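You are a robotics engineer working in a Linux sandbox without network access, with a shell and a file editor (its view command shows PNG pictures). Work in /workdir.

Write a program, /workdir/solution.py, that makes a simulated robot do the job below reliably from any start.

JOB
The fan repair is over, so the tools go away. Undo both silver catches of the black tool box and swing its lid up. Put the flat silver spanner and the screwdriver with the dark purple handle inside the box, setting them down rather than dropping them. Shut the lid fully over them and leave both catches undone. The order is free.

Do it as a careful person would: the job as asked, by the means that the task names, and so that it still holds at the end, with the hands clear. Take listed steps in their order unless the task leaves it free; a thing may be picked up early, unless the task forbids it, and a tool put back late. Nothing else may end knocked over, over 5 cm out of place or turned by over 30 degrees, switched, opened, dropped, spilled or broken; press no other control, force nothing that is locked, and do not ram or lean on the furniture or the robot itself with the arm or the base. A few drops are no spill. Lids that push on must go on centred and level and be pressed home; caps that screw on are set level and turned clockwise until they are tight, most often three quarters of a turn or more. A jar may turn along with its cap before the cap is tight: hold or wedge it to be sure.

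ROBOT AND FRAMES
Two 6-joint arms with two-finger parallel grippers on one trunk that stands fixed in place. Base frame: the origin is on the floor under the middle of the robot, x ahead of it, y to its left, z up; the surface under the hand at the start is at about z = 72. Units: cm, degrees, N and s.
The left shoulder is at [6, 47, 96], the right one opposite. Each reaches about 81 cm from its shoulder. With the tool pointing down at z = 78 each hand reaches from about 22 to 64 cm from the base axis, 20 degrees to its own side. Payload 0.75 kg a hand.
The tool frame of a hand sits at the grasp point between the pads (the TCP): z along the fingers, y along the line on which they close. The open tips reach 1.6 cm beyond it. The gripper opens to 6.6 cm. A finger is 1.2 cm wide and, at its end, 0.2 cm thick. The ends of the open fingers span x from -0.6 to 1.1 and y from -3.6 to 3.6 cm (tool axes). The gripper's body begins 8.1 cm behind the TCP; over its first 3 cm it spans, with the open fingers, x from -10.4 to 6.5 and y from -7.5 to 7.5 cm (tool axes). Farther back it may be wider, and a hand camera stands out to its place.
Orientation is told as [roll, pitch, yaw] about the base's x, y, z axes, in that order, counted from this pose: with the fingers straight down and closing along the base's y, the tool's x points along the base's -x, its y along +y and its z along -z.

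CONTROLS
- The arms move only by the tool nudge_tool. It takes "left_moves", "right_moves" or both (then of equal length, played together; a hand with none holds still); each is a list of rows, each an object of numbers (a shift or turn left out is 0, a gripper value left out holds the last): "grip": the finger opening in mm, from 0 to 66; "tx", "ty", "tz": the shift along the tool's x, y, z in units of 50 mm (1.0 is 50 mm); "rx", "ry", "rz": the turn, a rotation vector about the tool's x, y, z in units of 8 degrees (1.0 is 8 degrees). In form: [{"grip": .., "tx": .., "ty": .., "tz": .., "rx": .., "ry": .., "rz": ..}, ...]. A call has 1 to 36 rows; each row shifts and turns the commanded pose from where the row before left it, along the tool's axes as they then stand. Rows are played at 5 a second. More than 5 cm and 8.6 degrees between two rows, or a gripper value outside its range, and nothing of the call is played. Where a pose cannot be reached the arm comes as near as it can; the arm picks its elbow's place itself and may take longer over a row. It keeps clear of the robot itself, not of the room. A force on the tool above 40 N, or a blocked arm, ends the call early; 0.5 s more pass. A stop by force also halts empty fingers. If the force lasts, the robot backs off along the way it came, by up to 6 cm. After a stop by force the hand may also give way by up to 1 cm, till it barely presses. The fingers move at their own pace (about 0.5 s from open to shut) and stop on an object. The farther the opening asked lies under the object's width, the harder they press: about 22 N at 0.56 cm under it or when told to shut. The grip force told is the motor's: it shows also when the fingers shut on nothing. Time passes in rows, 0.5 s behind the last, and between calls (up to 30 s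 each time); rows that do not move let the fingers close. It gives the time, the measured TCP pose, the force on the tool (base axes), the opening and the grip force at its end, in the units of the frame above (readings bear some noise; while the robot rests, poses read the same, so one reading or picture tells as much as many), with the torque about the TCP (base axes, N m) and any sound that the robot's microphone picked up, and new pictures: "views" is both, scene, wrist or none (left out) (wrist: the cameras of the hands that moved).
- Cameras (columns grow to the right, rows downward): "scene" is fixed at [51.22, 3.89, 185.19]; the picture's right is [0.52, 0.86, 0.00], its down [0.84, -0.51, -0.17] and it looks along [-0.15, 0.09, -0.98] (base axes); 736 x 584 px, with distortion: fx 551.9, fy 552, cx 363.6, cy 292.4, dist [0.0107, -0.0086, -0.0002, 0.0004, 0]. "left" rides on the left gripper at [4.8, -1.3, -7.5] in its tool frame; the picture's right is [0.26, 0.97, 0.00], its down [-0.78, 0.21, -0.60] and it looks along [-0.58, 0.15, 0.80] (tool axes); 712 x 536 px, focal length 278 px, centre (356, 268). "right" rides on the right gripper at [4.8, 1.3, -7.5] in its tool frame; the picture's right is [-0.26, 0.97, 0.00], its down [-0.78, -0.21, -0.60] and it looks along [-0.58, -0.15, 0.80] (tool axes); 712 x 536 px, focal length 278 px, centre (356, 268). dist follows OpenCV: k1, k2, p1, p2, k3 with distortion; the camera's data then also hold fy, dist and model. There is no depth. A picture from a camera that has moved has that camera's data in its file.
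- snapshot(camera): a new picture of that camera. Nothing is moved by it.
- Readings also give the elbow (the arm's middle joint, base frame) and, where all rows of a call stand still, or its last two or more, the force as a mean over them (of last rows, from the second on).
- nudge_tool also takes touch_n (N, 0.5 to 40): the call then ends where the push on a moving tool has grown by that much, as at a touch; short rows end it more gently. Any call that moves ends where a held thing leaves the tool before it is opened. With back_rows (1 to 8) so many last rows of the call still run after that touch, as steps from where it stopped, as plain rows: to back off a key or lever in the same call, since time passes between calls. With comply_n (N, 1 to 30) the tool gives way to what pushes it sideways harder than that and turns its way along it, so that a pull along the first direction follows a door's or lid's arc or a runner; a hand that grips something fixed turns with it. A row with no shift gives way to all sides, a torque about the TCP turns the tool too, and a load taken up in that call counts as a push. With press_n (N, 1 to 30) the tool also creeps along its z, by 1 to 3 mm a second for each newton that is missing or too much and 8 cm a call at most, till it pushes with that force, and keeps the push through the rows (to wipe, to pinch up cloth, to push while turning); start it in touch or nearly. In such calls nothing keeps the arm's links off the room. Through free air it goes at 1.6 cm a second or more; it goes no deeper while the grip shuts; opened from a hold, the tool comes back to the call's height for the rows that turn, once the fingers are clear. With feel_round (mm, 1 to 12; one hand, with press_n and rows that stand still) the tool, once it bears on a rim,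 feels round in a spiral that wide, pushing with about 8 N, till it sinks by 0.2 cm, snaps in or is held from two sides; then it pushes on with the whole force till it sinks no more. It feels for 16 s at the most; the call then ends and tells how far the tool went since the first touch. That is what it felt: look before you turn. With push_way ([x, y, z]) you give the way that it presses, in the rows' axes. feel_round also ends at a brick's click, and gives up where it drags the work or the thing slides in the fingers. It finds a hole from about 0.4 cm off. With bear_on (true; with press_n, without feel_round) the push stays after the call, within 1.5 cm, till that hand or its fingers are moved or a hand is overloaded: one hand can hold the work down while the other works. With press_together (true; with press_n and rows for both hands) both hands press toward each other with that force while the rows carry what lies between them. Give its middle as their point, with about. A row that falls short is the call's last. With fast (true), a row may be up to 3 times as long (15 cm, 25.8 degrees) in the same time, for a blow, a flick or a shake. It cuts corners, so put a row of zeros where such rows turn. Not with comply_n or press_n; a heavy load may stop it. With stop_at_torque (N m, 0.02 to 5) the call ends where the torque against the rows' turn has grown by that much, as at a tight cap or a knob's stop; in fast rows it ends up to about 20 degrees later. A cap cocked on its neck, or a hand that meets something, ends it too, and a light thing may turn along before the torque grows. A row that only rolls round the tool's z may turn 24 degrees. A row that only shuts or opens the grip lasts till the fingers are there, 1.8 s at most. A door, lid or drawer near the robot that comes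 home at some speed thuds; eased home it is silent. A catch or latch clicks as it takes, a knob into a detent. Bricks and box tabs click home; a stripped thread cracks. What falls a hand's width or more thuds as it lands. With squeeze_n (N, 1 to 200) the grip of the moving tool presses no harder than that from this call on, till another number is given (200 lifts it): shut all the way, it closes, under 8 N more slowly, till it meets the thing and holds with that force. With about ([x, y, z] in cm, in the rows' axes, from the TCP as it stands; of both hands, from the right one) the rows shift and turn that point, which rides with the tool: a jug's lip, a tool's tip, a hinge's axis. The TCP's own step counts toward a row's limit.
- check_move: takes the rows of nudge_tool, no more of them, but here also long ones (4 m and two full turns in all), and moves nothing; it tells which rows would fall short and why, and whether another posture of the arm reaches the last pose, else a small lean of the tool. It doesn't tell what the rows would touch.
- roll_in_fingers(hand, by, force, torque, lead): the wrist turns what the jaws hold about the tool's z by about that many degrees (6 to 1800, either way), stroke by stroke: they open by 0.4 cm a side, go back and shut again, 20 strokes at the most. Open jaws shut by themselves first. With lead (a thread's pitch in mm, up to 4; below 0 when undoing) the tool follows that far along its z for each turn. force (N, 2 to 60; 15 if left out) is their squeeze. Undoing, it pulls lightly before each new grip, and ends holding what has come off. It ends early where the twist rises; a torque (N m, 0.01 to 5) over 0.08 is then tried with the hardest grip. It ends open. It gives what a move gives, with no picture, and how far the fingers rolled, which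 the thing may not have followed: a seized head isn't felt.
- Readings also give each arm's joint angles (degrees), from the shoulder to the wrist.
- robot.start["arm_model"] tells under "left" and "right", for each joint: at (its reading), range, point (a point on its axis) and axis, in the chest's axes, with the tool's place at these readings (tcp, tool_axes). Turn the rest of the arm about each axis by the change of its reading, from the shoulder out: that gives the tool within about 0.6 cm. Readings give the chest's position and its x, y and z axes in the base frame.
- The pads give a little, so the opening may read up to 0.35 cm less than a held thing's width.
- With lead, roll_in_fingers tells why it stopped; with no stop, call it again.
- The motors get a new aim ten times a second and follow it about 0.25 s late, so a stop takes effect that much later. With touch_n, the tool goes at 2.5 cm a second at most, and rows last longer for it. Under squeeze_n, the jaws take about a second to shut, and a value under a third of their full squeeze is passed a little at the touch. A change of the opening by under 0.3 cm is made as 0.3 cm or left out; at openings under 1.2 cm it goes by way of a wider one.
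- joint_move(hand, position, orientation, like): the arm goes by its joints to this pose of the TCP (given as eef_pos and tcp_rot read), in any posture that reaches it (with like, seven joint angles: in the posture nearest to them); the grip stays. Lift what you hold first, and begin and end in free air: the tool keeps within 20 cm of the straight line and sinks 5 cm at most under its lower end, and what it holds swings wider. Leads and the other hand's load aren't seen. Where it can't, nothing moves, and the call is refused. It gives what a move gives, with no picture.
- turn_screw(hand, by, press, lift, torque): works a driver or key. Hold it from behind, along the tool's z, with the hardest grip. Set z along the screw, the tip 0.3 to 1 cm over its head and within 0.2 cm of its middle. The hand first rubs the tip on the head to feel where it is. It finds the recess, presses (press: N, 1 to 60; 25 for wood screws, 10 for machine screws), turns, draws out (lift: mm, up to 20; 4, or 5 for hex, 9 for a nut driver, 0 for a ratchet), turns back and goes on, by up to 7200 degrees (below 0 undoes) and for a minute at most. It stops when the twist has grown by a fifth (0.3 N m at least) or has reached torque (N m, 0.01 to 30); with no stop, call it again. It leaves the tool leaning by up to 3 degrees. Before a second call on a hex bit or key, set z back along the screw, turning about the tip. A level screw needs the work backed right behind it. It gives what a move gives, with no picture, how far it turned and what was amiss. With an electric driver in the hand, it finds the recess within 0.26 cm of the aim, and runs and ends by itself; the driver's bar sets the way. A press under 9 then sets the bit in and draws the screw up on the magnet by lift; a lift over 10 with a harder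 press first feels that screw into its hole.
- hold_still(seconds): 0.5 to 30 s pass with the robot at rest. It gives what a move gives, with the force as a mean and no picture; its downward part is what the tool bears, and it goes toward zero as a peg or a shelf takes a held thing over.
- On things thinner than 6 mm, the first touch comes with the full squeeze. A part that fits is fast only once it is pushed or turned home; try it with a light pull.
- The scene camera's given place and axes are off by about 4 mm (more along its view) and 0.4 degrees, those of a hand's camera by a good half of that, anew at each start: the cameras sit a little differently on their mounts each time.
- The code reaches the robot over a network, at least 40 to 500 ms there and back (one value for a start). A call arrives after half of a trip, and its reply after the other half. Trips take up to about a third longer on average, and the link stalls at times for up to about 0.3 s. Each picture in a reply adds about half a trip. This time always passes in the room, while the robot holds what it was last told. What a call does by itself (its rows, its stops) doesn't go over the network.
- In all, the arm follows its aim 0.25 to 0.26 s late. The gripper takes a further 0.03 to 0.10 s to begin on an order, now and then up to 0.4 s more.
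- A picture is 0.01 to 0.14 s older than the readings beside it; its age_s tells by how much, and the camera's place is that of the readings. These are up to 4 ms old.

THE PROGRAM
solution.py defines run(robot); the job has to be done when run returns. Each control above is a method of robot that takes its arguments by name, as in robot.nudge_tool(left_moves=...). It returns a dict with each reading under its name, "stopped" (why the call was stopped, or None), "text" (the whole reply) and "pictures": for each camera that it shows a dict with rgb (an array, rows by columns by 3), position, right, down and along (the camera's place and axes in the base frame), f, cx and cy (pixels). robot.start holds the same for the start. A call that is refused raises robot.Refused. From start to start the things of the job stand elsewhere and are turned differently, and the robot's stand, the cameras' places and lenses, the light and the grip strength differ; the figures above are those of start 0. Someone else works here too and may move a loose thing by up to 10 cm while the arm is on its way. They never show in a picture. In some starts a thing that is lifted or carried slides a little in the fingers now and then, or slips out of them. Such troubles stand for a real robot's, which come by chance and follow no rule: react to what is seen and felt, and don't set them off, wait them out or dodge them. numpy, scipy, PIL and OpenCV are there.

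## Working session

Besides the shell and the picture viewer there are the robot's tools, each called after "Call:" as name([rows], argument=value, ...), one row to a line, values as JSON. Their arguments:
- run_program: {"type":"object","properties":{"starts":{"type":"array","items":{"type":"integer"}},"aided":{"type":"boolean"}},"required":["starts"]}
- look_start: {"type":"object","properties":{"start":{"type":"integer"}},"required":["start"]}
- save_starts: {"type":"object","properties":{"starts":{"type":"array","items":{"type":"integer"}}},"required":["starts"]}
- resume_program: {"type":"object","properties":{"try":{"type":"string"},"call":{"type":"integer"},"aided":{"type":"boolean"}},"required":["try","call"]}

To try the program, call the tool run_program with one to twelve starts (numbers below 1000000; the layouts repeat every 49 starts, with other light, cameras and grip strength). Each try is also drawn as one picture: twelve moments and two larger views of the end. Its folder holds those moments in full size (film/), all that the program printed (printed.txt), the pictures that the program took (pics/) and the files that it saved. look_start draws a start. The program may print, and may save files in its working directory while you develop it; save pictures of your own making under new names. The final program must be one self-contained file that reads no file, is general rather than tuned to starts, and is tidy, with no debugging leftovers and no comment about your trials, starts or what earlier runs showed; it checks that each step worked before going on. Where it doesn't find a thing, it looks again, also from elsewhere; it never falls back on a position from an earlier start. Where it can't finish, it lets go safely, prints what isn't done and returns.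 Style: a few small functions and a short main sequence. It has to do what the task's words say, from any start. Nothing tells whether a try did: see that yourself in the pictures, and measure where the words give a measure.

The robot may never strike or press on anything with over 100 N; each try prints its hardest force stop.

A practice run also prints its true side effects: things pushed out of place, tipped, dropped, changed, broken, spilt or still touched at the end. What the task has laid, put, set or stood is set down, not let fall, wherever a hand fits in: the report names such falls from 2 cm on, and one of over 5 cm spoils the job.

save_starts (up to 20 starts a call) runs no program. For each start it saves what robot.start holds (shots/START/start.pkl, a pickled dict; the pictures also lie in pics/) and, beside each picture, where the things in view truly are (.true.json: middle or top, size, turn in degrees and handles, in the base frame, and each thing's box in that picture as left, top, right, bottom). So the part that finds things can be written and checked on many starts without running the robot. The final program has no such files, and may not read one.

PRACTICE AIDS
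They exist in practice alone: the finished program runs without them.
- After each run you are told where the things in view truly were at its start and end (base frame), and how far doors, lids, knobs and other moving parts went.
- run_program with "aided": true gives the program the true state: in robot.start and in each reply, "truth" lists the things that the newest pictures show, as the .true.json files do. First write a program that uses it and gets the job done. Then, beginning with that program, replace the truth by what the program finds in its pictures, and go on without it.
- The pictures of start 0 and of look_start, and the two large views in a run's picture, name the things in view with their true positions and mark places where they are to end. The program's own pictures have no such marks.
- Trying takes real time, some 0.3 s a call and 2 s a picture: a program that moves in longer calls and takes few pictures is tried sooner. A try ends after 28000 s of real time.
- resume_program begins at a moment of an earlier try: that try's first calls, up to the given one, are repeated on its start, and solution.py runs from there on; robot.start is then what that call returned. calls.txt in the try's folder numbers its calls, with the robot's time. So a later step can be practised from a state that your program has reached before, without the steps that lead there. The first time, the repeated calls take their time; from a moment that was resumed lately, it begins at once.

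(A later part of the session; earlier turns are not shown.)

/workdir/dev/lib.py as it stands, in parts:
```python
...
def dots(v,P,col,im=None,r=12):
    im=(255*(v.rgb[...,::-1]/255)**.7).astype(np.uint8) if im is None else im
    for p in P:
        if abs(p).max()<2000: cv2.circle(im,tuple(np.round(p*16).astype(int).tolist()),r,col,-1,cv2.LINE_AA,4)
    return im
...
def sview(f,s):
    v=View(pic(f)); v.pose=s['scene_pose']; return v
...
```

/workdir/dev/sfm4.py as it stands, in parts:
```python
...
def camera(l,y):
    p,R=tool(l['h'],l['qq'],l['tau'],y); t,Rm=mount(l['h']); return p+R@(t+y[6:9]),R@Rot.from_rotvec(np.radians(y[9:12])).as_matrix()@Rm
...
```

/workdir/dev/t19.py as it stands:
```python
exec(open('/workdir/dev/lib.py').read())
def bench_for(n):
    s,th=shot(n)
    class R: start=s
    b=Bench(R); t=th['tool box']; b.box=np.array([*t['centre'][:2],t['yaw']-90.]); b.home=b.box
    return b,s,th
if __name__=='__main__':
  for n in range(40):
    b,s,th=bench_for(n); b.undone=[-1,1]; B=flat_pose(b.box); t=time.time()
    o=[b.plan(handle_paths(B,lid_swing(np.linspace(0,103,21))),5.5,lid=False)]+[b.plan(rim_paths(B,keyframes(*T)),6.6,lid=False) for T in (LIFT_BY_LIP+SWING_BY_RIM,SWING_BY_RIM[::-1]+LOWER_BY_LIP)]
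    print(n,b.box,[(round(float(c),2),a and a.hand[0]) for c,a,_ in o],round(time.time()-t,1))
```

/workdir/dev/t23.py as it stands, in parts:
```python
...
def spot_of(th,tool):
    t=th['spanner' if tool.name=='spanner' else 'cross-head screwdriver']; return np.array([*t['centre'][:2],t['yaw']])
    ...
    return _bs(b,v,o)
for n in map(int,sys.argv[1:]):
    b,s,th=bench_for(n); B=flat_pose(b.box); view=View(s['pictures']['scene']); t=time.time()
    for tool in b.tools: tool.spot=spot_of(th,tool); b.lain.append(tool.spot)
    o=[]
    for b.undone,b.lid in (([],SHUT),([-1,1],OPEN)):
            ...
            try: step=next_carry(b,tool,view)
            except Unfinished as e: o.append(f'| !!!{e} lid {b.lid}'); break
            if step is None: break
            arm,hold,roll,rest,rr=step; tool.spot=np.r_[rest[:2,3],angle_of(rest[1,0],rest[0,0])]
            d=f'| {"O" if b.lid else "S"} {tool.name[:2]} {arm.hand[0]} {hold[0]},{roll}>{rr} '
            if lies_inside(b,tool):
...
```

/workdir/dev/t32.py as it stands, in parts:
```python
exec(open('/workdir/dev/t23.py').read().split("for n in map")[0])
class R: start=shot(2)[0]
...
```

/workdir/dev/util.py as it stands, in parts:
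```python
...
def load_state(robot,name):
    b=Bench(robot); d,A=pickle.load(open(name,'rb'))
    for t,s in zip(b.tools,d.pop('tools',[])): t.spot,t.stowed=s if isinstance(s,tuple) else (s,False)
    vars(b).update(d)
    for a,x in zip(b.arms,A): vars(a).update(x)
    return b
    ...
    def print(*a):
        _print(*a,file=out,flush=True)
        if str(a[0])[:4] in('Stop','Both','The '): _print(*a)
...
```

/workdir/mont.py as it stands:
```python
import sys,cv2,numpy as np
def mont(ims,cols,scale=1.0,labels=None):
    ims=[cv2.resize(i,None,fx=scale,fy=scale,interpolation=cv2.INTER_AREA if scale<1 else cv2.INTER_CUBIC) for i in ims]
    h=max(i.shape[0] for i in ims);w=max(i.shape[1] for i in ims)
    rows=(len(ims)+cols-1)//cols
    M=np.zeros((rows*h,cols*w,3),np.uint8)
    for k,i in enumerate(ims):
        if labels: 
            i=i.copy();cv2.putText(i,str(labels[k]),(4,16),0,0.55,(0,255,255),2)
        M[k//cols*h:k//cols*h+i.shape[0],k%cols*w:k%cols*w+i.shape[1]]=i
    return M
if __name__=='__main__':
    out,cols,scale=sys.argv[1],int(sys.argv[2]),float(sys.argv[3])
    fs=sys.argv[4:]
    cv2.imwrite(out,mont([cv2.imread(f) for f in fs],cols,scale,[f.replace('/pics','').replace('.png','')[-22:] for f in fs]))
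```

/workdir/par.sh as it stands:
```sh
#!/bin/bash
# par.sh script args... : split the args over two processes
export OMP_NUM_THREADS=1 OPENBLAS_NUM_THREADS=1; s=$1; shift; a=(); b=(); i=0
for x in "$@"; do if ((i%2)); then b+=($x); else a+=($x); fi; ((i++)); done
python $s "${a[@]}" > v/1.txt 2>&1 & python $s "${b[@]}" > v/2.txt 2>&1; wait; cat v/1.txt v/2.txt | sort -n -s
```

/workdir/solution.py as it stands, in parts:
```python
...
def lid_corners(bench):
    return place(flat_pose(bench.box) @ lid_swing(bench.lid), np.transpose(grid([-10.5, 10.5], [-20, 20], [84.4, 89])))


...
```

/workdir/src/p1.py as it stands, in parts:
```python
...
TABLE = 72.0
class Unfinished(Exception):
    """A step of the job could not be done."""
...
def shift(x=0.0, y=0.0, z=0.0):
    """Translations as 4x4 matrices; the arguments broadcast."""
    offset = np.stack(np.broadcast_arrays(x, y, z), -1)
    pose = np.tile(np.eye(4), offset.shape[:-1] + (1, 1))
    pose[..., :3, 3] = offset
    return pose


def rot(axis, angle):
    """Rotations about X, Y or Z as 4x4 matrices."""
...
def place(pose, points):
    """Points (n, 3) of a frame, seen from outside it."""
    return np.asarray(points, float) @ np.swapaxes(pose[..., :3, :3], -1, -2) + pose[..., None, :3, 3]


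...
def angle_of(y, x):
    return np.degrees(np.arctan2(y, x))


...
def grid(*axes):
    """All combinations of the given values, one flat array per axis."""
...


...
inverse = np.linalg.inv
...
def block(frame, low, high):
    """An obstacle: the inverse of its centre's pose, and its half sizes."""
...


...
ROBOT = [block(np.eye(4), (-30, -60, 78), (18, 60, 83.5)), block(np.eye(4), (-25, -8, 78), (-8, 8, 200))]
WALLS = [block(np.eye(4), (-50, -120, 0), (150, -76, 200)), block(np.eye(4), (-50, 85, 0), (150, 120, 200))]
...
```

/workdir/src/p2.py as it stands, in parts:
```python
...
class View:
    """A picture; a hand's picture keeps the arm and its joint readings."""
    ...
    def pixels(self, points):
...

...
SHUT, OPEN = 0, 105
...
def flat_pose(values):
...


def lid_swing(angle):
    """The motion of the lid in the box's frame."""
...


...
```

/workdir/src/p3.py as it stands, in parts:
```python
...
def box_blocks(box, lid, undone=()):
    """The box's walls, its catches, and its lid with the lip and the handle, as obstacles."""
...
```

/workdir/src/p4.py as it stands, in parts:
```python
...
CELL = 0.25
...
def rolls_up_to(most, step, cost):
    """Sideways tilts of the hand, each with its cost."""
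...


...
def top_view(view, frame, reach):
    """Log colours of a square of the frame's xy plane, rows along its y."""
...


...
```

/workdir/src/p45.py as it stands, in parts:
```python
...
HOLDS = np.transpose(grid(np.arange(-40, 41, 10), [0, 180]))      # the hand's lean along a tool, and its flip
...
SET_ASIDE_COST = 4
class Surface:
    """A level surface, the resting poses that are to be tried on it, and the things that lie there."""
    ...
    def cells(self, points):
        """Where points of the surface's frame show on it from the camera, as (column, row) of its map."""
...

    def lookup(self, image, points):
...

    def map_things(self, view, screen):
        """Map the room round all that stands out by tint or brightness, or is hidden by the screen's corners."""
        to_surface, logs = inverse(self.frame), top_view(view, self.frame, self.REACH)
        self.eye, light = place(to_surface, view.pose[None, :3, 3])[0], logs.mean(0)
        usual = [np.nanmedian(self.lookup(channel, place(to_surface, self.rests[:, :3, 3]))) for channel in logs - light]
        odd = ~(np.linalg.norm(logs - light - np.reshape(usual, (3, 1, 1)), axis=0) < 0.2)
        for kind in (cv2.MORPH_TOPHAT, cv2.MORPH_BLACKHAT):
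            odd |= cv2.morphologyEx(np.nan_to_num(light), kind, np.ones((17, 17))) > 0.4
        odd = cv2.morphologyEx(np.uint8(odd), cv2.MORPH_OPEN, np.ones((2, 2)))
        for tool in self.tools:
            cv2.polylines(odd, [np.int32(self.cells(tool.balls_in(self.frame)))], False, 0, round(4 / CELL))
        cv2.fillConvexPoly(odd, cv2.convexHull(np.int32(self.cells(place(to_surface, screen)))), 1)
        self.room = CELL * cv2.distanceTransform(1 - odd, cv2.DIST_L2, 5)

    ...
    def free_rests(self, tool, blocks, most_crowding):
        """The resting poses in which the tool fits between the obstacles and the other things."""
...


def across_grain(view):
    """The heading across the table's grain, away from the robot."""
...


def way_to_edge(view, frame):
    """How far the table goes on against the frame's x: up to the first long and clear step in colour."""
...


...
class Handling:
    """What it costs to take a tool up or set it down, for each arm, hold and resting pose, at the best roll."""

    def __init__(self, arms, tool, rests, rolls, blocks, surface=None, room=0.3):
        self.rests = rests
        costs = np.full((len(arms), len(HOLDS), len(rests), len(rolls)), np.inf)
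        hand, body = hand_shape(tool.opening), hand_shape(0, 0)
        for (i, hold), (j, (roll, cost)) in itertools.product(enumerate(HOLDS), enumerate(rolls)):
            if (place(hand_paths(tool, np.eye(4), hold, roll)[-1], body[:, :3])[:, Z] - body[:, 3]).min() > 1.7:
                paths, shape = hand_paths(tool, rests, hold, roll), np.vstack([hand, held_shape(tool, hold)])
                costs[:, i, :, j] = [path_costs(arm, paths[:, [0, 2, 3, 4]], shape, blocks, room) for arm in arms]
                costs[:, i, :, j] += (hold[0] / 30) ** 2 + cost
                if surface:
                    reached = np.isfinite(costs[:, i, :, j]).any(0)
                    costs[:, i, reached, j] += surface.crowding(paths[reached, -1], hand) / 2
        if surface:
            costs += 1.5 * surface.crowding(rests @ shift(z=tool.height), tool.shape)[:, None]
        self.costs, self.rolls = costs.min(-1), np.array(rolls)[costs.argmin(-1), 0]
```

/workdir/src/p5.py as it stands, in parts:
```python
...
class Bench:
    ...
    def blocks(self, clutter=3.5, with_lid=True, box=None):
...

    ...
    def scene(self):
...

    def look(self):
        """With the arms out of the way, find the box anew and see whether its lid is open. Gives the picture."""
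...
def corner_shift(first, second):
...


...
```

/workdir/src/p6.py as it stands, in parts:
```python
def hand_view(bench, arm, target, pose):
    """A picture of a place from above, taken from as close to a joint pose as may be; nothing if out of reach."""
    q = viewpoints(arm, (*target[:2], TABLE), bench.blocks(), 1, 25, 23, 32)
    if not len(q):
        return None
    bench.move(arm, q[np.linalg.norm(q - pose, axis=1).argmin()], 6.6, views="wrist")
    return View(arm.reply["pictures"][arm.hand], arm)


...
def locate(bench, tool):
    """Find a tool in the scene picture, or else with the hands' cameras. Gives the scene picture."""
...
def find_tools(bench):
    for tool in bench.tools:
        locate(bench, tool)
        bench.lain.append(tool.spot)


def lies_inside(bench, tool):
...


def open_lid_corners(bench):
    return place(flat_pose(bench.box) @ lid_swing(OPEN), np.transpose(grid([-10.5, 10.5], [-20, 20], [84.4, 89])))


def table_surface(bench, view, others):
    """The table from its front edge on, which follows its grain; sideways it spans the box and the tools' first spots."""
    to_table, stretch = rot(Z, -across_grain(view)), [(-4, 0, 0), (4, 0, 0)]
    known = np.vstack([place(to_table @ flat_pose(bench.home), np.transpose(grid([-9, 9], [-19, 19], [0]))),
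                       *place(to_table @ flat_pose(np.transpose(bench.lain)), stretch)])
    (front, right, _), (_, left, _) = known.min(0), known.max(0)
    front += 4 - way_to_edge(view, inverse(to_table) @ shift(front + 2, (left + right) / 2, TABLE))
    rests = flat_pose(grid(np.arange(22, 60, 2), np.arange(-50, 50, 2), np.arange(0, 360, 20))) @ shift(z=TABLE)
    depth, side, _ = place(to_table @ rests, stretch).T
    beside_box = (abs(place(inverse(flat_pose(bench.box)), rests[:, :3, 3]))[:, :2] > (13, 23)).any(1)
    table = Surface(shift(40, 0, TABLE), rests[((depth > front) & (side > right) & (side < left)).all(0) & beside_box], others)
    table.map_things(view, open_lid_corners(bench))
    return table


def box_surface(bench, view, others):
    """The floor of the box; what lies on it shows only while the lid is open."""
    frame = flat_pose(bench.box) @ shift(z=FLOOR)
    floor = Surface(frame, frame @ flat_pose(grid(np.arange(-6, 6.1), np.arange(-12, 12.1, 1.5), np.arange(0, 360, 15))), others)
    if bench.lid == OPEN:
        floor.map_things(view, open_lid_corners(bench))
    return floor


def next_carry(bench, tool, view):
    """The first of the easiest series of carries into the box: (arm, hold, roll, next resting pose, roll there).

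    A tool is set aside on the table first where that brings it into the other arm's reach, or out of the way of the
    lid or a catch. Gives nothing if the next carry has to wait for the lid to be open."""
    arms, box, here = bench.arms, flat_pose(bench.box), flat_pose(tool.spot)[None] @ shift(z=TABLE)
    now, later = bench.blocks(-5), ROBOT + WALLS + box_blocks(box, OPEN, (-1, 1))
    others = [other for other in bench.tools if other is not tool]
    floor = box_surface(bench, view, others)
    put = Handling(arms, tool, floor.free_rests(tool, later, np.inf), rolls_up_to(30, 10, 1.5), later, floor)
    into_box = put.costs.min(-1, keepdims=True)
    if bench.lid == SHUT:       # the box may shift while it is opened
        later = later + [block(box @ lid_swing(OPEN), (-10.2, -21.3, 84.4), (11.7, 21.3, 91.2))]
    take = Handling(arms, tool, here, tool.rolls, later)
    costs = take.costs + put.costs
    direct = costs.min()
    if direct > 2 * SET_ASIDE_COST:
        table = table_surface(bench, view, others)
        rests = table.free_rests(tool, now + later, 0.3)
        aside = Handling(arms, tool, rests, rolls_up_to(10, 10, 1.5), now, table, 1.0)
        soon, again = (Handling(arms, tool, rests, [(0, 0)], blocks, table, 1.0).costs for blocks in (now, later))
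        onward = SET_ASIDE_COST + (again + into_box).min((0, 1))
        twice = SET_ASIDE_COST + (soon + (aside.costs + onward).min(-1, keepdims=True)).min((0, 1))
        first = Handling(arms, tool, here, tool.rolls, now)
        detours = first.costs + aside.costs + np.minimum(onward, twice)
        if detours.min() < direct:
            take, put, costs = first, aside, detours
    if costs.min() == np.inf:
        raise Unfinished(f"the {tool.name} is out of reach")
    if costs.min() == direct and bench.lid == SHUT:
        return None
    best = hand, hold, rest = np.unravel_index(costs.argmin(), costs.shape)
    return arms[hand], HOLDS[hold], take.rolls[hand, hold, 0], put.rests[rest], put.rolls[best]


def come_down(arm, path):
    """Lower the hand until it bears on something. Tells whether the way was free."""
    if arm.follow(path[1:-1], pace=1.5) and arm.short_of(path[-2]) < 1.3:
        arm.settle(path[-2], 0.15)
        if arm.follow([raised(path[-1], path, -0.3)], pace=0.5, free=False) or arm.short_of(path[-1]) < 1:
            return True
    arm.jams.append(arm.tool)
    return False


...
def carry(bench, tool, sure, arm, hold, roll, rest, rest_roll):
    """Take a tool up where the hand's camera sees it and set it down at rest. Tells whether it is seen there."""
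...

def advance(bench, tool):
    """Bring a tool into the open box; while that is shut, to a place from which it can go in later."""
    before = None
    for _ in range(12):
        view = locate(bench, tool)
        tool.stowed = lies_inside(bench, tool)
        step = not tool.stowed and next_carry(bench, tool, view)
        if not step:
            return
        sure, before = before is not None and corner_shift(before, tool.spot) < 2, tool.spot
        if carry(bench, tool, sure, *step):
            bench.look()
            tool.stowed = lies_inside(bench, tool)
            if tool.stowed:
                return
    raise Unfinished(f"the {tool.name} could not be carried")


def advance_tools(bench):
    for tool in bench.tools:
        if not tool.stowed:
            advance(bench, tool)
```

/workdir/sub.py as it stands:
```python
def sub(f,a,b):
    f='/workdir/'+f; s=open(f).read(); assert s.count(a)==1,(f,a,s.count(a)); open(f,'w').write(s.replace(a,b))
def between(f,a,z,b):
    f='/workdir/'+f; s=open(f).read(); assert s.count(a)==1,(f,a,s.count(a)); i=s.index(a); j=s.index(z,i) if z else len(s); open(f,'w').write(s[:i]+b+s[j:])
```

```bash
cd /workdir && timeout 570 ./par.sh dev/t23.py 20 26 33 2 6 12 16 24 29 35 21 7 | cut -c1-330
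```

```text
2 25s | S sc l 30,35.0>10.0 26,16,100 | O sp l -10,0.0>30.0 BOX -3,2,60 (1.4 -0.6) | O sc l 30,20.0>20.0 BOX 0,-1,-30 (0.5 0.4)
6 22s | S sc l 0,-10.0>0.0 48,26,60 | O sp l 10,0.0>0.0 BOX 0,9,105 (-1.1 -1.4) | O sc l -20,-5.0>-20.0 BOX 1,-2,-45 (-2.0 0.4)
7 23s | S sp l 10,0.0>0.0 28,6,-160 | O sp r 10,0.0>0.0 BOX -0,-1,150 (0.7 0.1) | O sc r 20,-15.0>10.0 BOX -2,5,75 (-1.0 0.9)
12 22s | S sc l 0,-15.0>0.0 46,26,-160 | O sp l 10,-3.0>0.0 BOX 0,9,105 (-1.1 -1.4) | O sc l -20,0.0>-20.0 BOX 1,-2,-45 (-2.0 0.4)
16 20s | S sc l -10,-5.0>0.0 46,30,-100 | O sp l -20,0.0>-20.0 BOX -0,-1,-30 (-1.1 -0.1) | O sc l 10,0.0>0.0 BOX -1,8,90 (-2.0 -0.2)
20 33s | !!!the spanner is out of reach lid 0 | S sc r 0,0.0>0.0 58,-50,-120 | !!!the spanner is out of reach lid 105 | O sc r 10,0.0>0.0 BOX -0,-1,-30 (-0.6 0.6)
21 15s | O sp l 0,0.0>0.0 34,0,-80 | O sp r 10,0.0>10.0 BOX 0,9,105 (-0.1 -1.5) | O sc l 0,-5.0>0.0 36,6,80 | O sc r -10,0.0>-10.0 BOX -2,6,-105 (-0.7 -0.4)
24 22s | S sc l -10,-20.0>0.0 46,30,60 | O sp l 10,0.0>0.0 BOX 0,9,105 (-1.1 -1.4) | O sc l -10,0.0>-30.0 BOX 0,-2,-30 (-1.2 0.5)
26 36s | S sp l 0,0.0>0.0 30,18,-120 | !!!the screwdriver is out of reach lid 0 | O sp r 40,0.0>0.0 BOX 0,3,-90 (1.9 -0.6) | !!!the screwdriver is out of reach lid 105
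29 17s | S sc l 0,15.0>0.0 50,40,-100 | O sp l 30,0.0>10.0 BOX 0,7,105 (-0.8 -1.4) | O sc l -30,0.0>20.0 BOX -3,3,-120 (-2.2 -0.6)
33 29s | S sc r 0,30.0>0.0 34,-26,80 | O sp l -20,0.0>10.0 36,12,-140 | O sp r 30,0.0>0.0 BOX -3,-1,60 (-0.6 -0.4) | O sc r 0,5.0>20.0 BOX -2,5,75 (1.0 0.9)
35 23s | S sp l 20,0.0>0.0 34,10,60 | S sc r 0,30.0>0.0 32,-24,-80 | O sp r -20,0.0>-10.0 BOX 0,-1,-30 (-0.7 0.1) | O sc r 0,0.0>20.0 BOX -2,4,75 (1.0 0.9)
```

```bash
cd /workdir && cat > /tmp/ed.py <<'EOF'
from sub import *
sub('src/p45.py','''    def map_things(self, view, screen):
''','''    def hidden_by(self, corners):
        """A map of what a body with these corners hides from the camera."""
        hull = cv2.convexHull(np.int32(self.cells(place(inverse(self.frame), corners))))
        return cv2.fillConvexPoly(np.zeros([round(2 * self.REACH / CELL) + 1] * 2, np.uint8), hull, 1)

    def map_things(self, view, screen):
''')
sub('src/p45.py','''        cv2.fillConvexPoly(odd, cv2.convexHull(np.int32(self.cells(place(to_surface, screen)))), 1)
        self.room = CELL * cv2.distanceTransform(1 - odd, cv2.DIST_L2, 5)''','''        self.room = CELL * cv2.distanceTransform(1 - (odd | self.hidden_by(screen)), cv2.DIST_L2, 5)''')
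sub('src/p6.py','''def open_lid_corners(bench):
    return place(flat_pose(bench.box) @ lid_swing(OPEN),''','''def lid_corners(bench, lid):
    return place(flat_pose(bench.box) @ lid_swing(lid),''')
sub('src/p6.py','table.map_things(view, open_lid_corners(bench))','table.map_things(view, lid_corners(bench, bench.lid))')
sub('src/p6.py','floor.map_things(view, open_lid_corners(bench))','floor.map_things(view, lid_corners(bench, OPEN))')
between('src/p6.py','def next_carry','def come_down','''def next_carry(bench, tool, view):
    """The first of the easiest series of carries into the box: (arm, hold, roll, next resting pose, roll there).

    A tool is set aside on the table first where that brings it into the other arm's reach, or out of the way of the
    lid or a catch. Gives nothing if all carries can wait for the lid to be open."""
    arms, box, here = bench.arms, flat_pose(bench.box), flat_pose(tool.spot)[None] @ shift(z=TABLE)
    now, later = bench.blocks(-5), ROBOT + WALLS + box_blocks(box, OPEN, (-1, 1))
    others = [other for other in bench.tools if other is not tool]
    floor = box_surface(bench, view, others)
    put = Handling(arms, tool, floor.free_rests(tool, later, np.inf), rolls_up_to(30, 10, 1.5), later, floor)
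    if bench.lid == SHUT:       # the box may shift while it is opened
        later = later + [block(box @ lid_swing(OPEN), (-10.2, -21.3, 84.4), (11.7, 21.3, 91.2))]
    take = Handling(arms, tool, here, tool.rolls, later)
    costs, early = take.costs + put.costs, False
    if costs.min() > 2 * SET_ASIDE_COST:
        table = table_surface(bench, view, others)
        rests = table.free_rests(tool, now, 0.3)
        aside = Handling(arms, tool, rests, rolls_up_to(10, 10, 1.5), now, table, 1.0)
        soon, again = (Handling(arms, tool, rests, [(0, 0)], blocks, table, 1.0).costs for blocks in (now, later))
        hidden = table.lookup(table.hidden_by(lid_corners(bench, OPEN)), place(inverse(table.frame), rests[:, :3, 3]))
        onward = SET_ASIDE_COST + 6.0 * hidden + (again + put.costs.min(-1, keepdims=True)).min((0, 1))
        twice = SET_ASIDE_COST + (soon + (aside.costs + onward).min(-1, keepdims=True)).min((0, 1))
        first = Handling(arms, tool, here, tool.rolls, now)
        detours = first.costs + aside.costs + np.minimum(onward, twice)
        early = detours.min() + SET_ASIDE_COST < (take.costs + again + onward).min()
        if detours.min() < costs.min():
            take, put, costs = first, aside, detours
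        else:
            early = False
    if costs.min() == np.inf:
        raise Unfinished(f"the {tool.name} is out of reach")
    if bench.lid == SHUT and not early:
        return None
    best = hand, hold, rest = np.unravel_index(costs.argmin(), costs.shape)
    return arms[hand], HOLDS[hold], take.rolls[hand, hold, 0], put.rests[rest], put.rolls[best]


''')
sub('src/p6.py','''        early = detours.min() + SET_ASIDE_COST < (take.costs + again + onward).min()
        if detours.min() < costs.min():
            take, put, costs = first, aside, detours
        else:
            early = False
''','''        if detours.min() < costs.min():
            early = detours.min() + SET_ASIDE_COST < (take.costs + again + onward).min()
            take, put, costs = first, aside, detours
''')
sub('src/p6.py','''    for tool in bench.tools:
        if not tool.stowed:
            advance(bench, tool)
''','''    """A tool that cannot be advanced gets a second turn after the other one, which may have been in its way."""
    put_off = []
    for tool in bench.tools:
        try:
            advance(bench, tool)
        except Unfinished:
            put_off.append(tool)
    for tool in put_off:
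        advance(bench, tool)
''')
between('src/p6.py','def advance(','def advance_tools','''def advance(bench, tool):
    """Bring a tool into the open box; while that is shut, to a place from which it can go in later."""
    before = None
    for _ in range(12):
        if tool.stowed:
            return
        view = locate(bench, tool)
        tool.stowed = lies_inside(bench, tool)
        step = not tool.stowed and next_carry(bench, tool, view)
        if not step:
            return
        sure, before = before is not None and corner_shift(before, tool.spot) < 2, tool.spot
        if carry(bench, tool, sure, *step):
            bench.look()
            tool.stowed = lies_inside(bench, tool)
    raise Unfinished(f"the {tool.name} could not be carried")


''')
sub('dev/t23.py','      for tool in b.tools:\n        for _ in range(4):','      todo=list(b.tools)\n      for tool in todo:\n        for _ in range(4):')
sub('dev/t23.py',"except Unfinished as e: o.append(f'| !!!{e} lid {b.lid}'); break","except Unfinished as e: o.append(f'| {\"put off\" if todo.count(tool)<2 else \"!!!\"} {tool.name[:2]} lid {b.lid}'); todo+=[tool]*(todo.count(tool)<2); break")
sub('dev/t23.py',"{roll}>{rr}","{roll:.0f}>{rr:.0f}")
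EOF
PYTHONPATH=/workdir python /tmp/ed.py; timeout 570 ./par.sh dev/t23.py 20 26 33 35 21 7 | cut -c1-330
```

```text
7 40s | O sp l 20,0>0 30,6,-160 | O sp r 20,0>10 BOX -0,-1,150 (-0.7 0.1) | O sc r 20,-15>10 BOX -2,5,75 (-1.0 0.9)
20 49s | S sp l -40,3>0 42,-2,-100 | S sp r 10,0>0 58,-50,60 | S sc r 0,0>0 54,-48,-120 | O sp r 10,0>0 BOX -0,-1,150 (0.7 0.1) | O sc r 0,0>10 BOX -2,5,75 (0.5 0.9)
21 22s | O sp l 0,0>0 34,0,-80 | O sp r 10,0>10 BOX 0,9,105 (-0.1 -1.5) | O sc l 0,-5>0 36,6,80 | O sc r -10,0>-10 BOX -2,6,-105 (-0.7 -0.4)
26 59s | put off sc lid 0 | !!! sc lid 0 | O sp l 30,0>0 32,8,180 | O sp r 30,0>-20 BOX -3,3,-105 (0.5 0.5) | put off sc lid 105 | !!! sc lid 105
33 29s | S sc r 0,30>0 34,-26,80 | O sp l -20,0>10 36,12,-140 | O sp r 30,0>0 BOX -3,-1,60 (-0.6 -0.4) | O sc r 0,5>20 BOX -2,5,75 (1.0 0.9)
35 36s | S sc r 0,30>0 32,-24,-80 | O sp l -20,0>0 34,10,-120 | O sp r 20,0>10 BOX 0,-1,150 (-0.7 0.1) | O sc r 0,0>20 BOX -2,4,75 (1.0 0.9)
```

```bash
cd /workdir && cat > /tmp/ed.py <<'EOF'
from sub import *
sub('src/p6.py','''        soon, again = (Handling(arms, tool, rests, [(0, 0)], blocks, table, 1.0).costs for blocks in (now, later))
''','''        rolls = [(roll, cost) for roll, cost in tool.rolls if roll in (-15, 0, 15)]
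        soon, again = (Handling(arms, tool, rests, rolls, blocks, table, 1.0).costs for blocks in (now, later))
''')
EOF
PYTHONPATH=/workdir python /tmp/ed.py; cat > dev/t36.py <<'EOF'
exec(open('/workdir/dev/t23.py').read().split("for n in map")[0])
import re
src=open('/workdir/src/p6.py').read(); s=src[src.index('def next_carry'):src.index('def come_down')]
exec(s.replace("        if detours.min() < costs.min():","        globals().update(L=locals())\n        if detours.min() < costs.min():"))
b,s,th=bench_for(26); view=View(s['pictures']['scene'])
for tool in b.tools: tool.spot=spot_of(th,tool); b.lain.append(tool.spot)
try: r=next_carry(b,b.tools[1],view); print(r[0].hand,r[1],r[2],r[3][:3,3],r[4])
except Unfinished as e: print(e)
print('first',L['first'].costs[...,0].round(1)); print('put',L['put'].costs.min(-1).round(1)); print('take',L['take'].costs.min())
R=L['rests']; P=np.c_[R[:,:2,3],angle_of(R[:,1,0],R[:,0,0])]; print(len(R))
for name,c in (('onward',L['onward']),('detours',L['detours'].min((0,1))),('twice',L['twice'])):
    print(name,np.isfinite(c).sum(),[(tuple(P[i].round().astype(int).tolist()),round(float(c[i]),1)) for i in np.argsort(c)[:8]])
EOF
python dev/t36.py
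```

```text
right [0 0] 15.0 [34.  4. 72.] 0.0
first [[inf inf inf inf inf inf inf inf inf inf inf inf inf inf inf inf inf inf]
 [4.6 5.  3.1 3.2 1.6 1.7 0.9 0.9 0.6 0.8 0.6 1.1 0.9 1.9 1.4 2.7 2.1 3.6]]
put [[inf inf inf inf inf inf inf inf inf inf inf inf inf inf inf inf inf inf]
 [2.1 3.1 1.4 1.6 0.9 1.2 0.6 0.8 0.5 0.8 0.6 0.9 0.8 0.8 1.5 1.3 3.  2.2]]
take inf
1212
onward 1 [((30, 10, -120), 11.4), ((52, 8, -20), inf), ((52, 10, -60), inf), ((52, 12, 80), inf), ((52, 12, -80), inf), ((52, 14, 60), inf), ((52, 14, 80), inf), ((52, 14, -100), inf)]
detours 431 [((34, 4, 40), 17.5), ((32, 4, 60), 17.6), ((30, 4, 80), 17.6), ((30, 6, 80), 17.6), ((32, 6, 60), 17.6), ((30, -2, -80), 17.7), ((30, 10, -120), 17.7), ((30, 10, 80), 18.0)]
twice 1119 [((48, 16, 80), 16.4), ((48, 14, 60), 16.4), ((44, 10, -140), 16.4), ((42, 10, -160), 16.4), ((50, 18, 60), 16.4), ((48, 16, 60), 16.4), ((46, 14, 60), 16.4), ((48, 14, 40), 16.4)]
```

```bash
cd /workdir && cat > /tmp/ed.py <<'EOF'
from sub import *
between('src/p6.py','def next_carry','def come_down','''def next_carry(bench, tool, view):
    """The first of the easiest series of carries into the box: (arm, hold, roll, next resting pose, roll there).

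    A tool is set aside on the table first where that brings it into the other arm's reach, or out of the way of the
    lid or a catch. Gives nothing if the carries have to wait for the lid to be open, or may as well."""
    arms, here = bench.arms, flat_pose(tool.spot)[None] @ shift(z=TABLE)
    now, later = bench.blocks(-5), ROBOT + WALLS + box_blocks(flat_pose(bench.box), OPEN, (-1, 1))
    play = 1.0 if bench.lid == SHUT else 0.0        # the box may shift while it is opened
    others = [other for other in bench.tools if other is not tool]
    floor = box_surface(bench, view, others)
    put = Handling(arms, tool, floor.free_rests(tool, later, np.inf), rolls_up_to(30, 10, 1.5), later, 0.3, floor)
    take = Handling(arms, tool, here, tool.rolls, later, 0.3 + play)
    costs, early = take.costs + put.costs, False
    if costs.min() > 2 * SET_ASIDE_COST:
        table = table_surface(bench, view, others)
        rests, rolls = table.free_rests(tool, now, 0.3), [roll for roll in tool.rolls if roll[0] in (-15, 0, 15)]
        first = Handling(arms, tool, here, tool.rolls, now, 0.3)
        aside = Handling(arms, tool, rests, rolls_up_to(10, 10, 1.5), now, 0.8, table)
        soon = Handling(arms, tool, rests, rolls, now, 0.8, table).costs
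        again = Handling(arms, tool, rests, rolls, later, 0.8 + play, table).costs
        hidden = table.lookup(table.hidden_by(lid_corners(bench, OPEN)), place(inverse(table.frame), rests[:, :3, 3]))
        onward = SET_ASIDE_COST + 6.0 * hidden + (again + put.costs.min(-1, keepdims=True)).min((0, 1))
        twice = SET_ASIDE_COST + (soon + (aside.costs + onward).min(-1, keepdims=True)).min((0, 1))
        detours = first.costs + aside.costs + np.minimum(onward, twice)
        if detours.min() < costs.min():
            early = detours.min() + SET_ASIDE_COST < (take.costs + again + onward).min()
            take, put, costs = first, aside, detours
    if bench.lid == SHUT and not early:
        return None
    if costs.min() == np.inf:
        raise Unfinished(f"the {tool.name} is out of reach")
    best = hand, hold, rest = np.unravel_index(costs.argmin(), costs.shape)
    return arms[hand], HOLDS[hold], take.rolls[hand, hold, 0], put.rests[rest], put.rolls[best]


''')
sub('src/p45.py','rolls, blocks, surface=None, room=0.3):','rolls, blocks, room, surface=None):')
EOF
PYTHONPATH=/workdir python /tmp/ed.py; python dev/t36.py | tail -3;  (./par.sh dev/t23.py $(seq 0 39) > v/plan.txt; echo done) 
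```

```text
onward 9 [((32, 16, 80), 9.8), ((34, 12, 0), 10.5), ((30, 8, -100), 10.9), ((32, 20, 80), 11.6), ((30, 10, -120), 12.0), ((36, 12, 0), 12.2), ((34, 16, 20), 13.0), ((32, 10, -120), 13.9)]
detours 468 [((32, 16, 80), 13.8), ((30, 8, -100), 15.4), ((34, 4, 40), 15.4), ((32, 4, 60), 15.5), ((32, 6, 60), 15.6), ((30, 4, 80), 15.6), ((30, 6, 80), 15.6), ((30, -2, -80), 15.7)]
twice 1155 [((50, 18, 60), 14.4), ((44, 12, -140), 14.4), ((48, 16, 80), 14.4), ((48, 14, 60), 14.4), ((46, 12, -120), 14.4), ((44, 10, -140), 14.4), ((42, 10, -140), 14.4), ((42, 10, -160), 14.4)]
done
```

```bash
cd /workdir; cut -c1-260 v/plan.txt | sed -E 's/BOX [^ ]* /BOX /g'
```

```text
0 52s | S sc l 0,10>0 42,22,-140 | O sp l -10,0>-10 26,12,-80 | O sp r 20,0>10 BOX (-0.7 0.1) | O sc l 0,0>0 30,18,40 | O sc r -20,15>10 BOX (0.6 0.7)
Traceback (most recent call last):
  File "/workdir/dev/t23.py", line 20, in <module>
    try: step=next_carry(b,tool,view)
              ~~~~~~~~~~^^^^^^^^^^^^^
  File "<string>", line 1087, in next_carry
ValueError: zero-size array to reduction operation minimum which has no identity
1 25s | O sp l -20,3>-10 BOX (0.8 0.2) | O sc l -10,-20>30 BOX (0.6 -0.4)
2 30s | S sc l 30,35>10 26,16,100 | S sc l 0,0>10 24,22,100 | O sp l -10,0>30 BOX (1.4 -0.6) | O sc l -10,10>30 BOX (0.6 -0.4)
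3 28s | S sc l 0,10>0 36,28,60 | O sp l -20,0>-20 BOX (0.9 -0.1) | O sc l -20,0>30 BOX (1.3 0.8)
5 20s | O sp l 0,0>0 46,22,40 | O sp l -20,0>-30 BOX (4.2 -1.2) | O sc r 30,5>-10 BOX (0.1 0.6)
7 58s | S sc l -10,-10>0 32,8,20 | put off sp lid 105 | O sc r -10,5>10 BOX (0.6 0.7) | O sp l 10,0>0 28,6,-160 | O sp r 10,0>0 BOX (-0.1 -1.4)
9 25s | S sc l 10,20>0 30,18,-120 | O sp l -20,0>-20 BOX (2.6 0.1) | O sc l 0,0>0 30,14,40 | O sc r -10,15>-20 BOX (-2.0 0.5)
11 25s | S sp l 0,-6>0 34,20,100 | S sc l 0,15>0 36,20,-120 | O sp l 20,0>20 BOX (2.8 0.1) | O sc l 0,0>0 30,6,60 | O sc r 0,-5>10 BOX (-1.0 -0.3)
13 19s | O sp l 0,0>0 28,16,-100 | O sp r 30,0>0 BOX (-0.6 -0.4) | O sc l -20,10>30 BOX (0.8 -1.2)
15 16s | O sp l -10,0>0 30,12,-100 | O sp r 20,0>10 BOX (-0.7 0.1) | O sc r 10,15>10 BOX (-0.2 0.9)
17 16s | O sp l 0,0>0 36,0,-100 | O sp r 10,0>10 BOX (-1.1 -0.5) | O sc r 10,35>-30 BOX (-0.6 0.5)
19 14s | O sp l -20,0>-10 BOX (0.8 0.2) | O sc l -10,30>30 BOX (0.4 1.1)
21 24s | O sp l 0,0>0 36,2,-100 | O sp r 10,0>10 BOX (-0.1 -1.5) | O sc l 0,-5>0 36,6,80 | O sc r -10,0>-10 BOX (-0.7 -0.4)
23 20s | O sp l -10,0>0 34,10,60 | O sp r -20,0>-10 BOX (-0.8 -0.3) | O sc r 10,-5>-10 BOX (-0.1 0.6)
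25 15s | O sp l 30,0>0 36,-12,100 | O sp r 0,0>20 BOX (0.2 -0.5) | O sc r 0,-10>-10 BOX (-1.0 -0.4)
27 28s | S sc l 0,-5>0 32,16,20 | O sp l -10,0>0 28,-8,-100 | O sp r 10,0>10 BOX (0.6 0.3) | O sc r -20,20>10 BOX (0.2 0.7)
29 22s | S sc l 0,15>0 50,40,-100 | O sp l 30,0>10 BOX (-0.8 -1.4) | O sc l -30,0>20 BOX (-2.2 -0.6)
31 18s | O sp l -10,0>30 BOX (0.2 -0.6) | O sc l -10,10>30 BOX (0.4 1.1)
33 29s | S sc r 0,30>10 34,-22,-80 | O sp l -20,0>10 36,12,-140 | O sp r 30,0>0 BOX (-0.6 -0.4) | O sc r 0,5>20 BOX (1.0 0.9)
35 35s | S sc r 0,30>0 32,-24,-80 | O sp l 0,0>0 34,10,-120 | O sp r 20,0>10 BOX (-0.7 0.1) | O sc r 0,0>20 BOX (1.0 0.9)
37 16s | O sp l 20,0>20 BOX (2.8 0.1) | O sc r 10,15>10 BOX (-1.0 0.7)
39 14s | O sp l -30,0>-20 BOX (0.9 -0.3) | O sc r -10,-30>-10 BOX (-0.5 -0.6)
```

```bash
cd /workdir && cat > /tmp/ed.py <<'EOF'
from sub import *
between('src/p6.py','    arms, here = bench.arms, flat_pose(tool.spot)','    costs, early =','''    arms, here = bench.arms, flat_pose(tool.spot)[None] @ shift(z=TABLE)
    others = [other for other in bench.tools if other is not tool]
    floor, opened = box_surface(bench, view, others), box_blocks(flat_pose(bench.box), OPEN, (-1, 1))
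    put = Handling(arms, tool, floor.free_rests(tool, opened, np.inf), rolls_up_to(30, 10, 1.5), ROBOT + opened, 0.3, floor)
    play = 1.0 if bench.lid == SHUT else 0.0        # the box may shift while it is opened
    now, later = bench.blocks(-5), ROBOT + WALLS + [(pose, half + play) for pose, half in opened]
    take = Handling(arms, tool, here, tool.rolls, later, 0.3)
''')
sub('src/p6.py','0.8 + play','0.8')
EOF
PYTHONPATH=/workdir python /tmp/ed.py; cat > dev/t37.py <<'EOF'
exec(open('/workdir/dev/t23.py').read().split("for n in map")[0])
ims=[]
for n in map(int,sys.argv[1:]):
    b,s,th=bench_for(n); view=View(s['pictures']['scene'])
    for tool in b.tools: tool.spot=spot_of(th,tool); b.lain.append(tool.spot)
    T=table_surface(b,view,b.tools); R=T.free_rests(b.tools[0],b.blocks(-5),0.3); print(n,len(T.rests),len(R),round(across_grain(view)))
    im=dots(view,view.pixels(T.rests[:,:3,3]),(0,0,255),r=20); ims.append(dots(view,view.pixels(R[:,:3,3]),(0,255,0),im,20))
cv2.imwrite('v/a.png',mont(ims,2,0.9))
EOF
python dev/t37.py 4 2
```

```text
4 40 0 0
2 3180 419 -1
```

View /workdir/v/a.png

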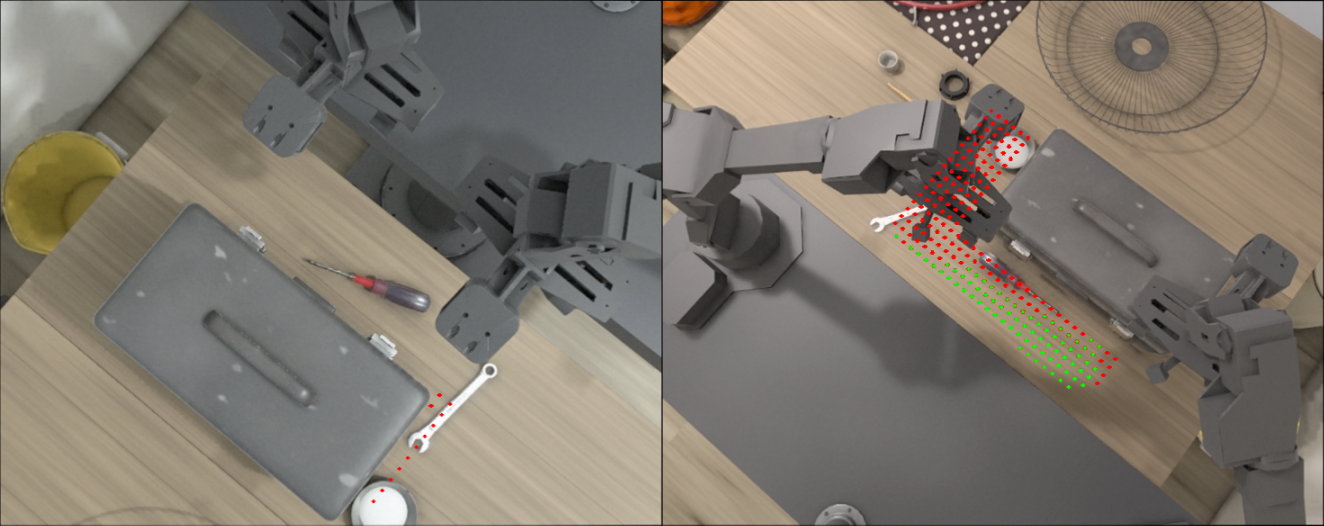

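```bash
cd /workdir && cat > /tmp/ed.py <<'EOF'
from sub import *
between('src/p45.py','def way_to_edge','def hand_paths','''def way_to_edge(view, frame):
    """How far the table is seen to go on along the frame's x: up to the first long and clear step in colour."""
    red, green, blue = top_view(view, frame, 30)[..., round(30 / CELL):]
    bands = np.array([cv2.blur(np.nan_to_num(band), (2, 21)) for band in (green, 3 * (red - green), 3 * (green - blue))])
    steps = np.linalg.norm(bands[..., 5:] - bands[..., :-5], axis=0) + np.isnan(green[:, 5:])
    return CELL * np.r_[np.median(steps, axis=0) > 0.11, True].argmax()


''')
between('src/p6.py','def table_surface','def box_surface','''def table_surface(bench, view, others):
    """The table round the box and the tools' first spots, out to its front edge and its left end, which follow its grain."""
    axes, stretch = rot(Z, across_grain(view)), [(-4, 0, 0), (4, 0, 0)]
    known = np.vstack([place(flat_pose(bench.home), np.transpose(grid([-9, 9], [-19, 19], [0]))),
                       *place(flat_pose(np.transpose(bench.lain)), stretch)]) @ axes[:3, :3]
    (front, right, _), (_, left, _) = known.min(0), known.max(0)
    front += 4 - way_to_edge(view, axes @ shift(front + 2, (left + right) / 2, TABLE) @ rot(Z, 180))
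    left += max(way_to_edge(view, axes @ shift(front + 28, left, TABLE) @ rot(Z, 90)) - 10, 0)
    rests = flat_pose(grid(np.arange(22, 60, 2), np.arange(-50, 50, 2), np.arange(0, 360, 20))) @ shift(z=TABLE)
    depth, side, _ = place(inverse(axes) @ rests, stretch).T
    beside_box = (abs(place(inverse(flat_pose(bench.box)), rests[:, :3, 3]))[:, :2] > (13, 23)).any(1)
    table = Surface(shift(40, 0, TABLE), rests[((depth > front) & (side > right) & (side < left)).all(0) & beside_box], others)
    table.map_things(view, lid_corners(bench, bench.lid))
    return table


''')
between('src/p6.py','    if costs.min() > 2 * SET_ASIDE_COST:','        first =','''    table = table_surface(bench, view, others)
    rests = table.free_rests(tool, now, 0.3)
    if costs.min() > 2 * SET_ASIDE_COST and len(rests):
        rolls = [roll for roll in tool.rolls if roll[0] in (-15, 0, 15)]
''')
EOF
PYTHONPATH=/workdir python /tmp/ed.py; cat > dev/t38.py <<'EOF'
exec(open('/workdir/dev/lib.py').read())
class R: start={'left_joint angles':[0]*7,'right_joint angles':[0]*7}
ims=[];lab=[]
for run in sys.argv[1:]:
    b=load_state(R,f'/workdir/runs/{run}/s1.pkl')
    f=sorted(glob.glob(f'/workdir/runs/{run}/pics/*scene.png'))[4]; view=sview(f,vars(b))
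    T=table_surface(b,view,b.tools); P=T.free_rests(b.tools[0],b.blocks(-5),0.3); print(run,len(T.rests),len(P),round(across_grain(view)))
    im=dots(view,view.pixels(T.rests[:,:3,3]),(0,0,255),r=24); ims.append(dots(view,view.pixels(P[:,:3,3]),(0,255,0),im,24)); lab.append(run)
cv2.imwrite('v/a.png',mont(ims,3,0.7,lab))
EOF
python dev/t38.py 028_start2 028_start33 032_start20 032_start7 032_start14 032_start21 033_start26 033_start16 032_start6
```

```text
028_start2 3144 725 0
028_start33 2594 863 1
032_start20 3310 1427 -45
032_start7 5680 1660 -2
032_start14 1778 823 0
032_start21 4380 1663 -1
033_start26 4720 1559 -1
033_start16 3176 1088 1
032_start6 2624 848 0
```

```bash
cd /workdir; ls; wc -l src/*.py; ls runs | tail -20
```

```text
__pycache__
crop.py
dev
last.sh
mk.sh
mont.py
old
par.sh
pics
runs
shots
solution.py
src
start0
sub.py
summ.py
tab.py
v
  306 src/p1.py
  205 src/p2.py
  102 src/p3.py
   84 src/p4.py
  108 src/p45.py
  189 src/p5.py
  202 src/p6.py
   56 src/p7.py
 1252 total
026_start3
026_start5
027_start2
028_start12
028_start2
028_start3
028_start33
029_start2
030_start12
031_start2
032_start14
032_start20
032_start21
032_start26
032_start6
032_start7
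033_start16
033_start20
033_start21
033_start26
```

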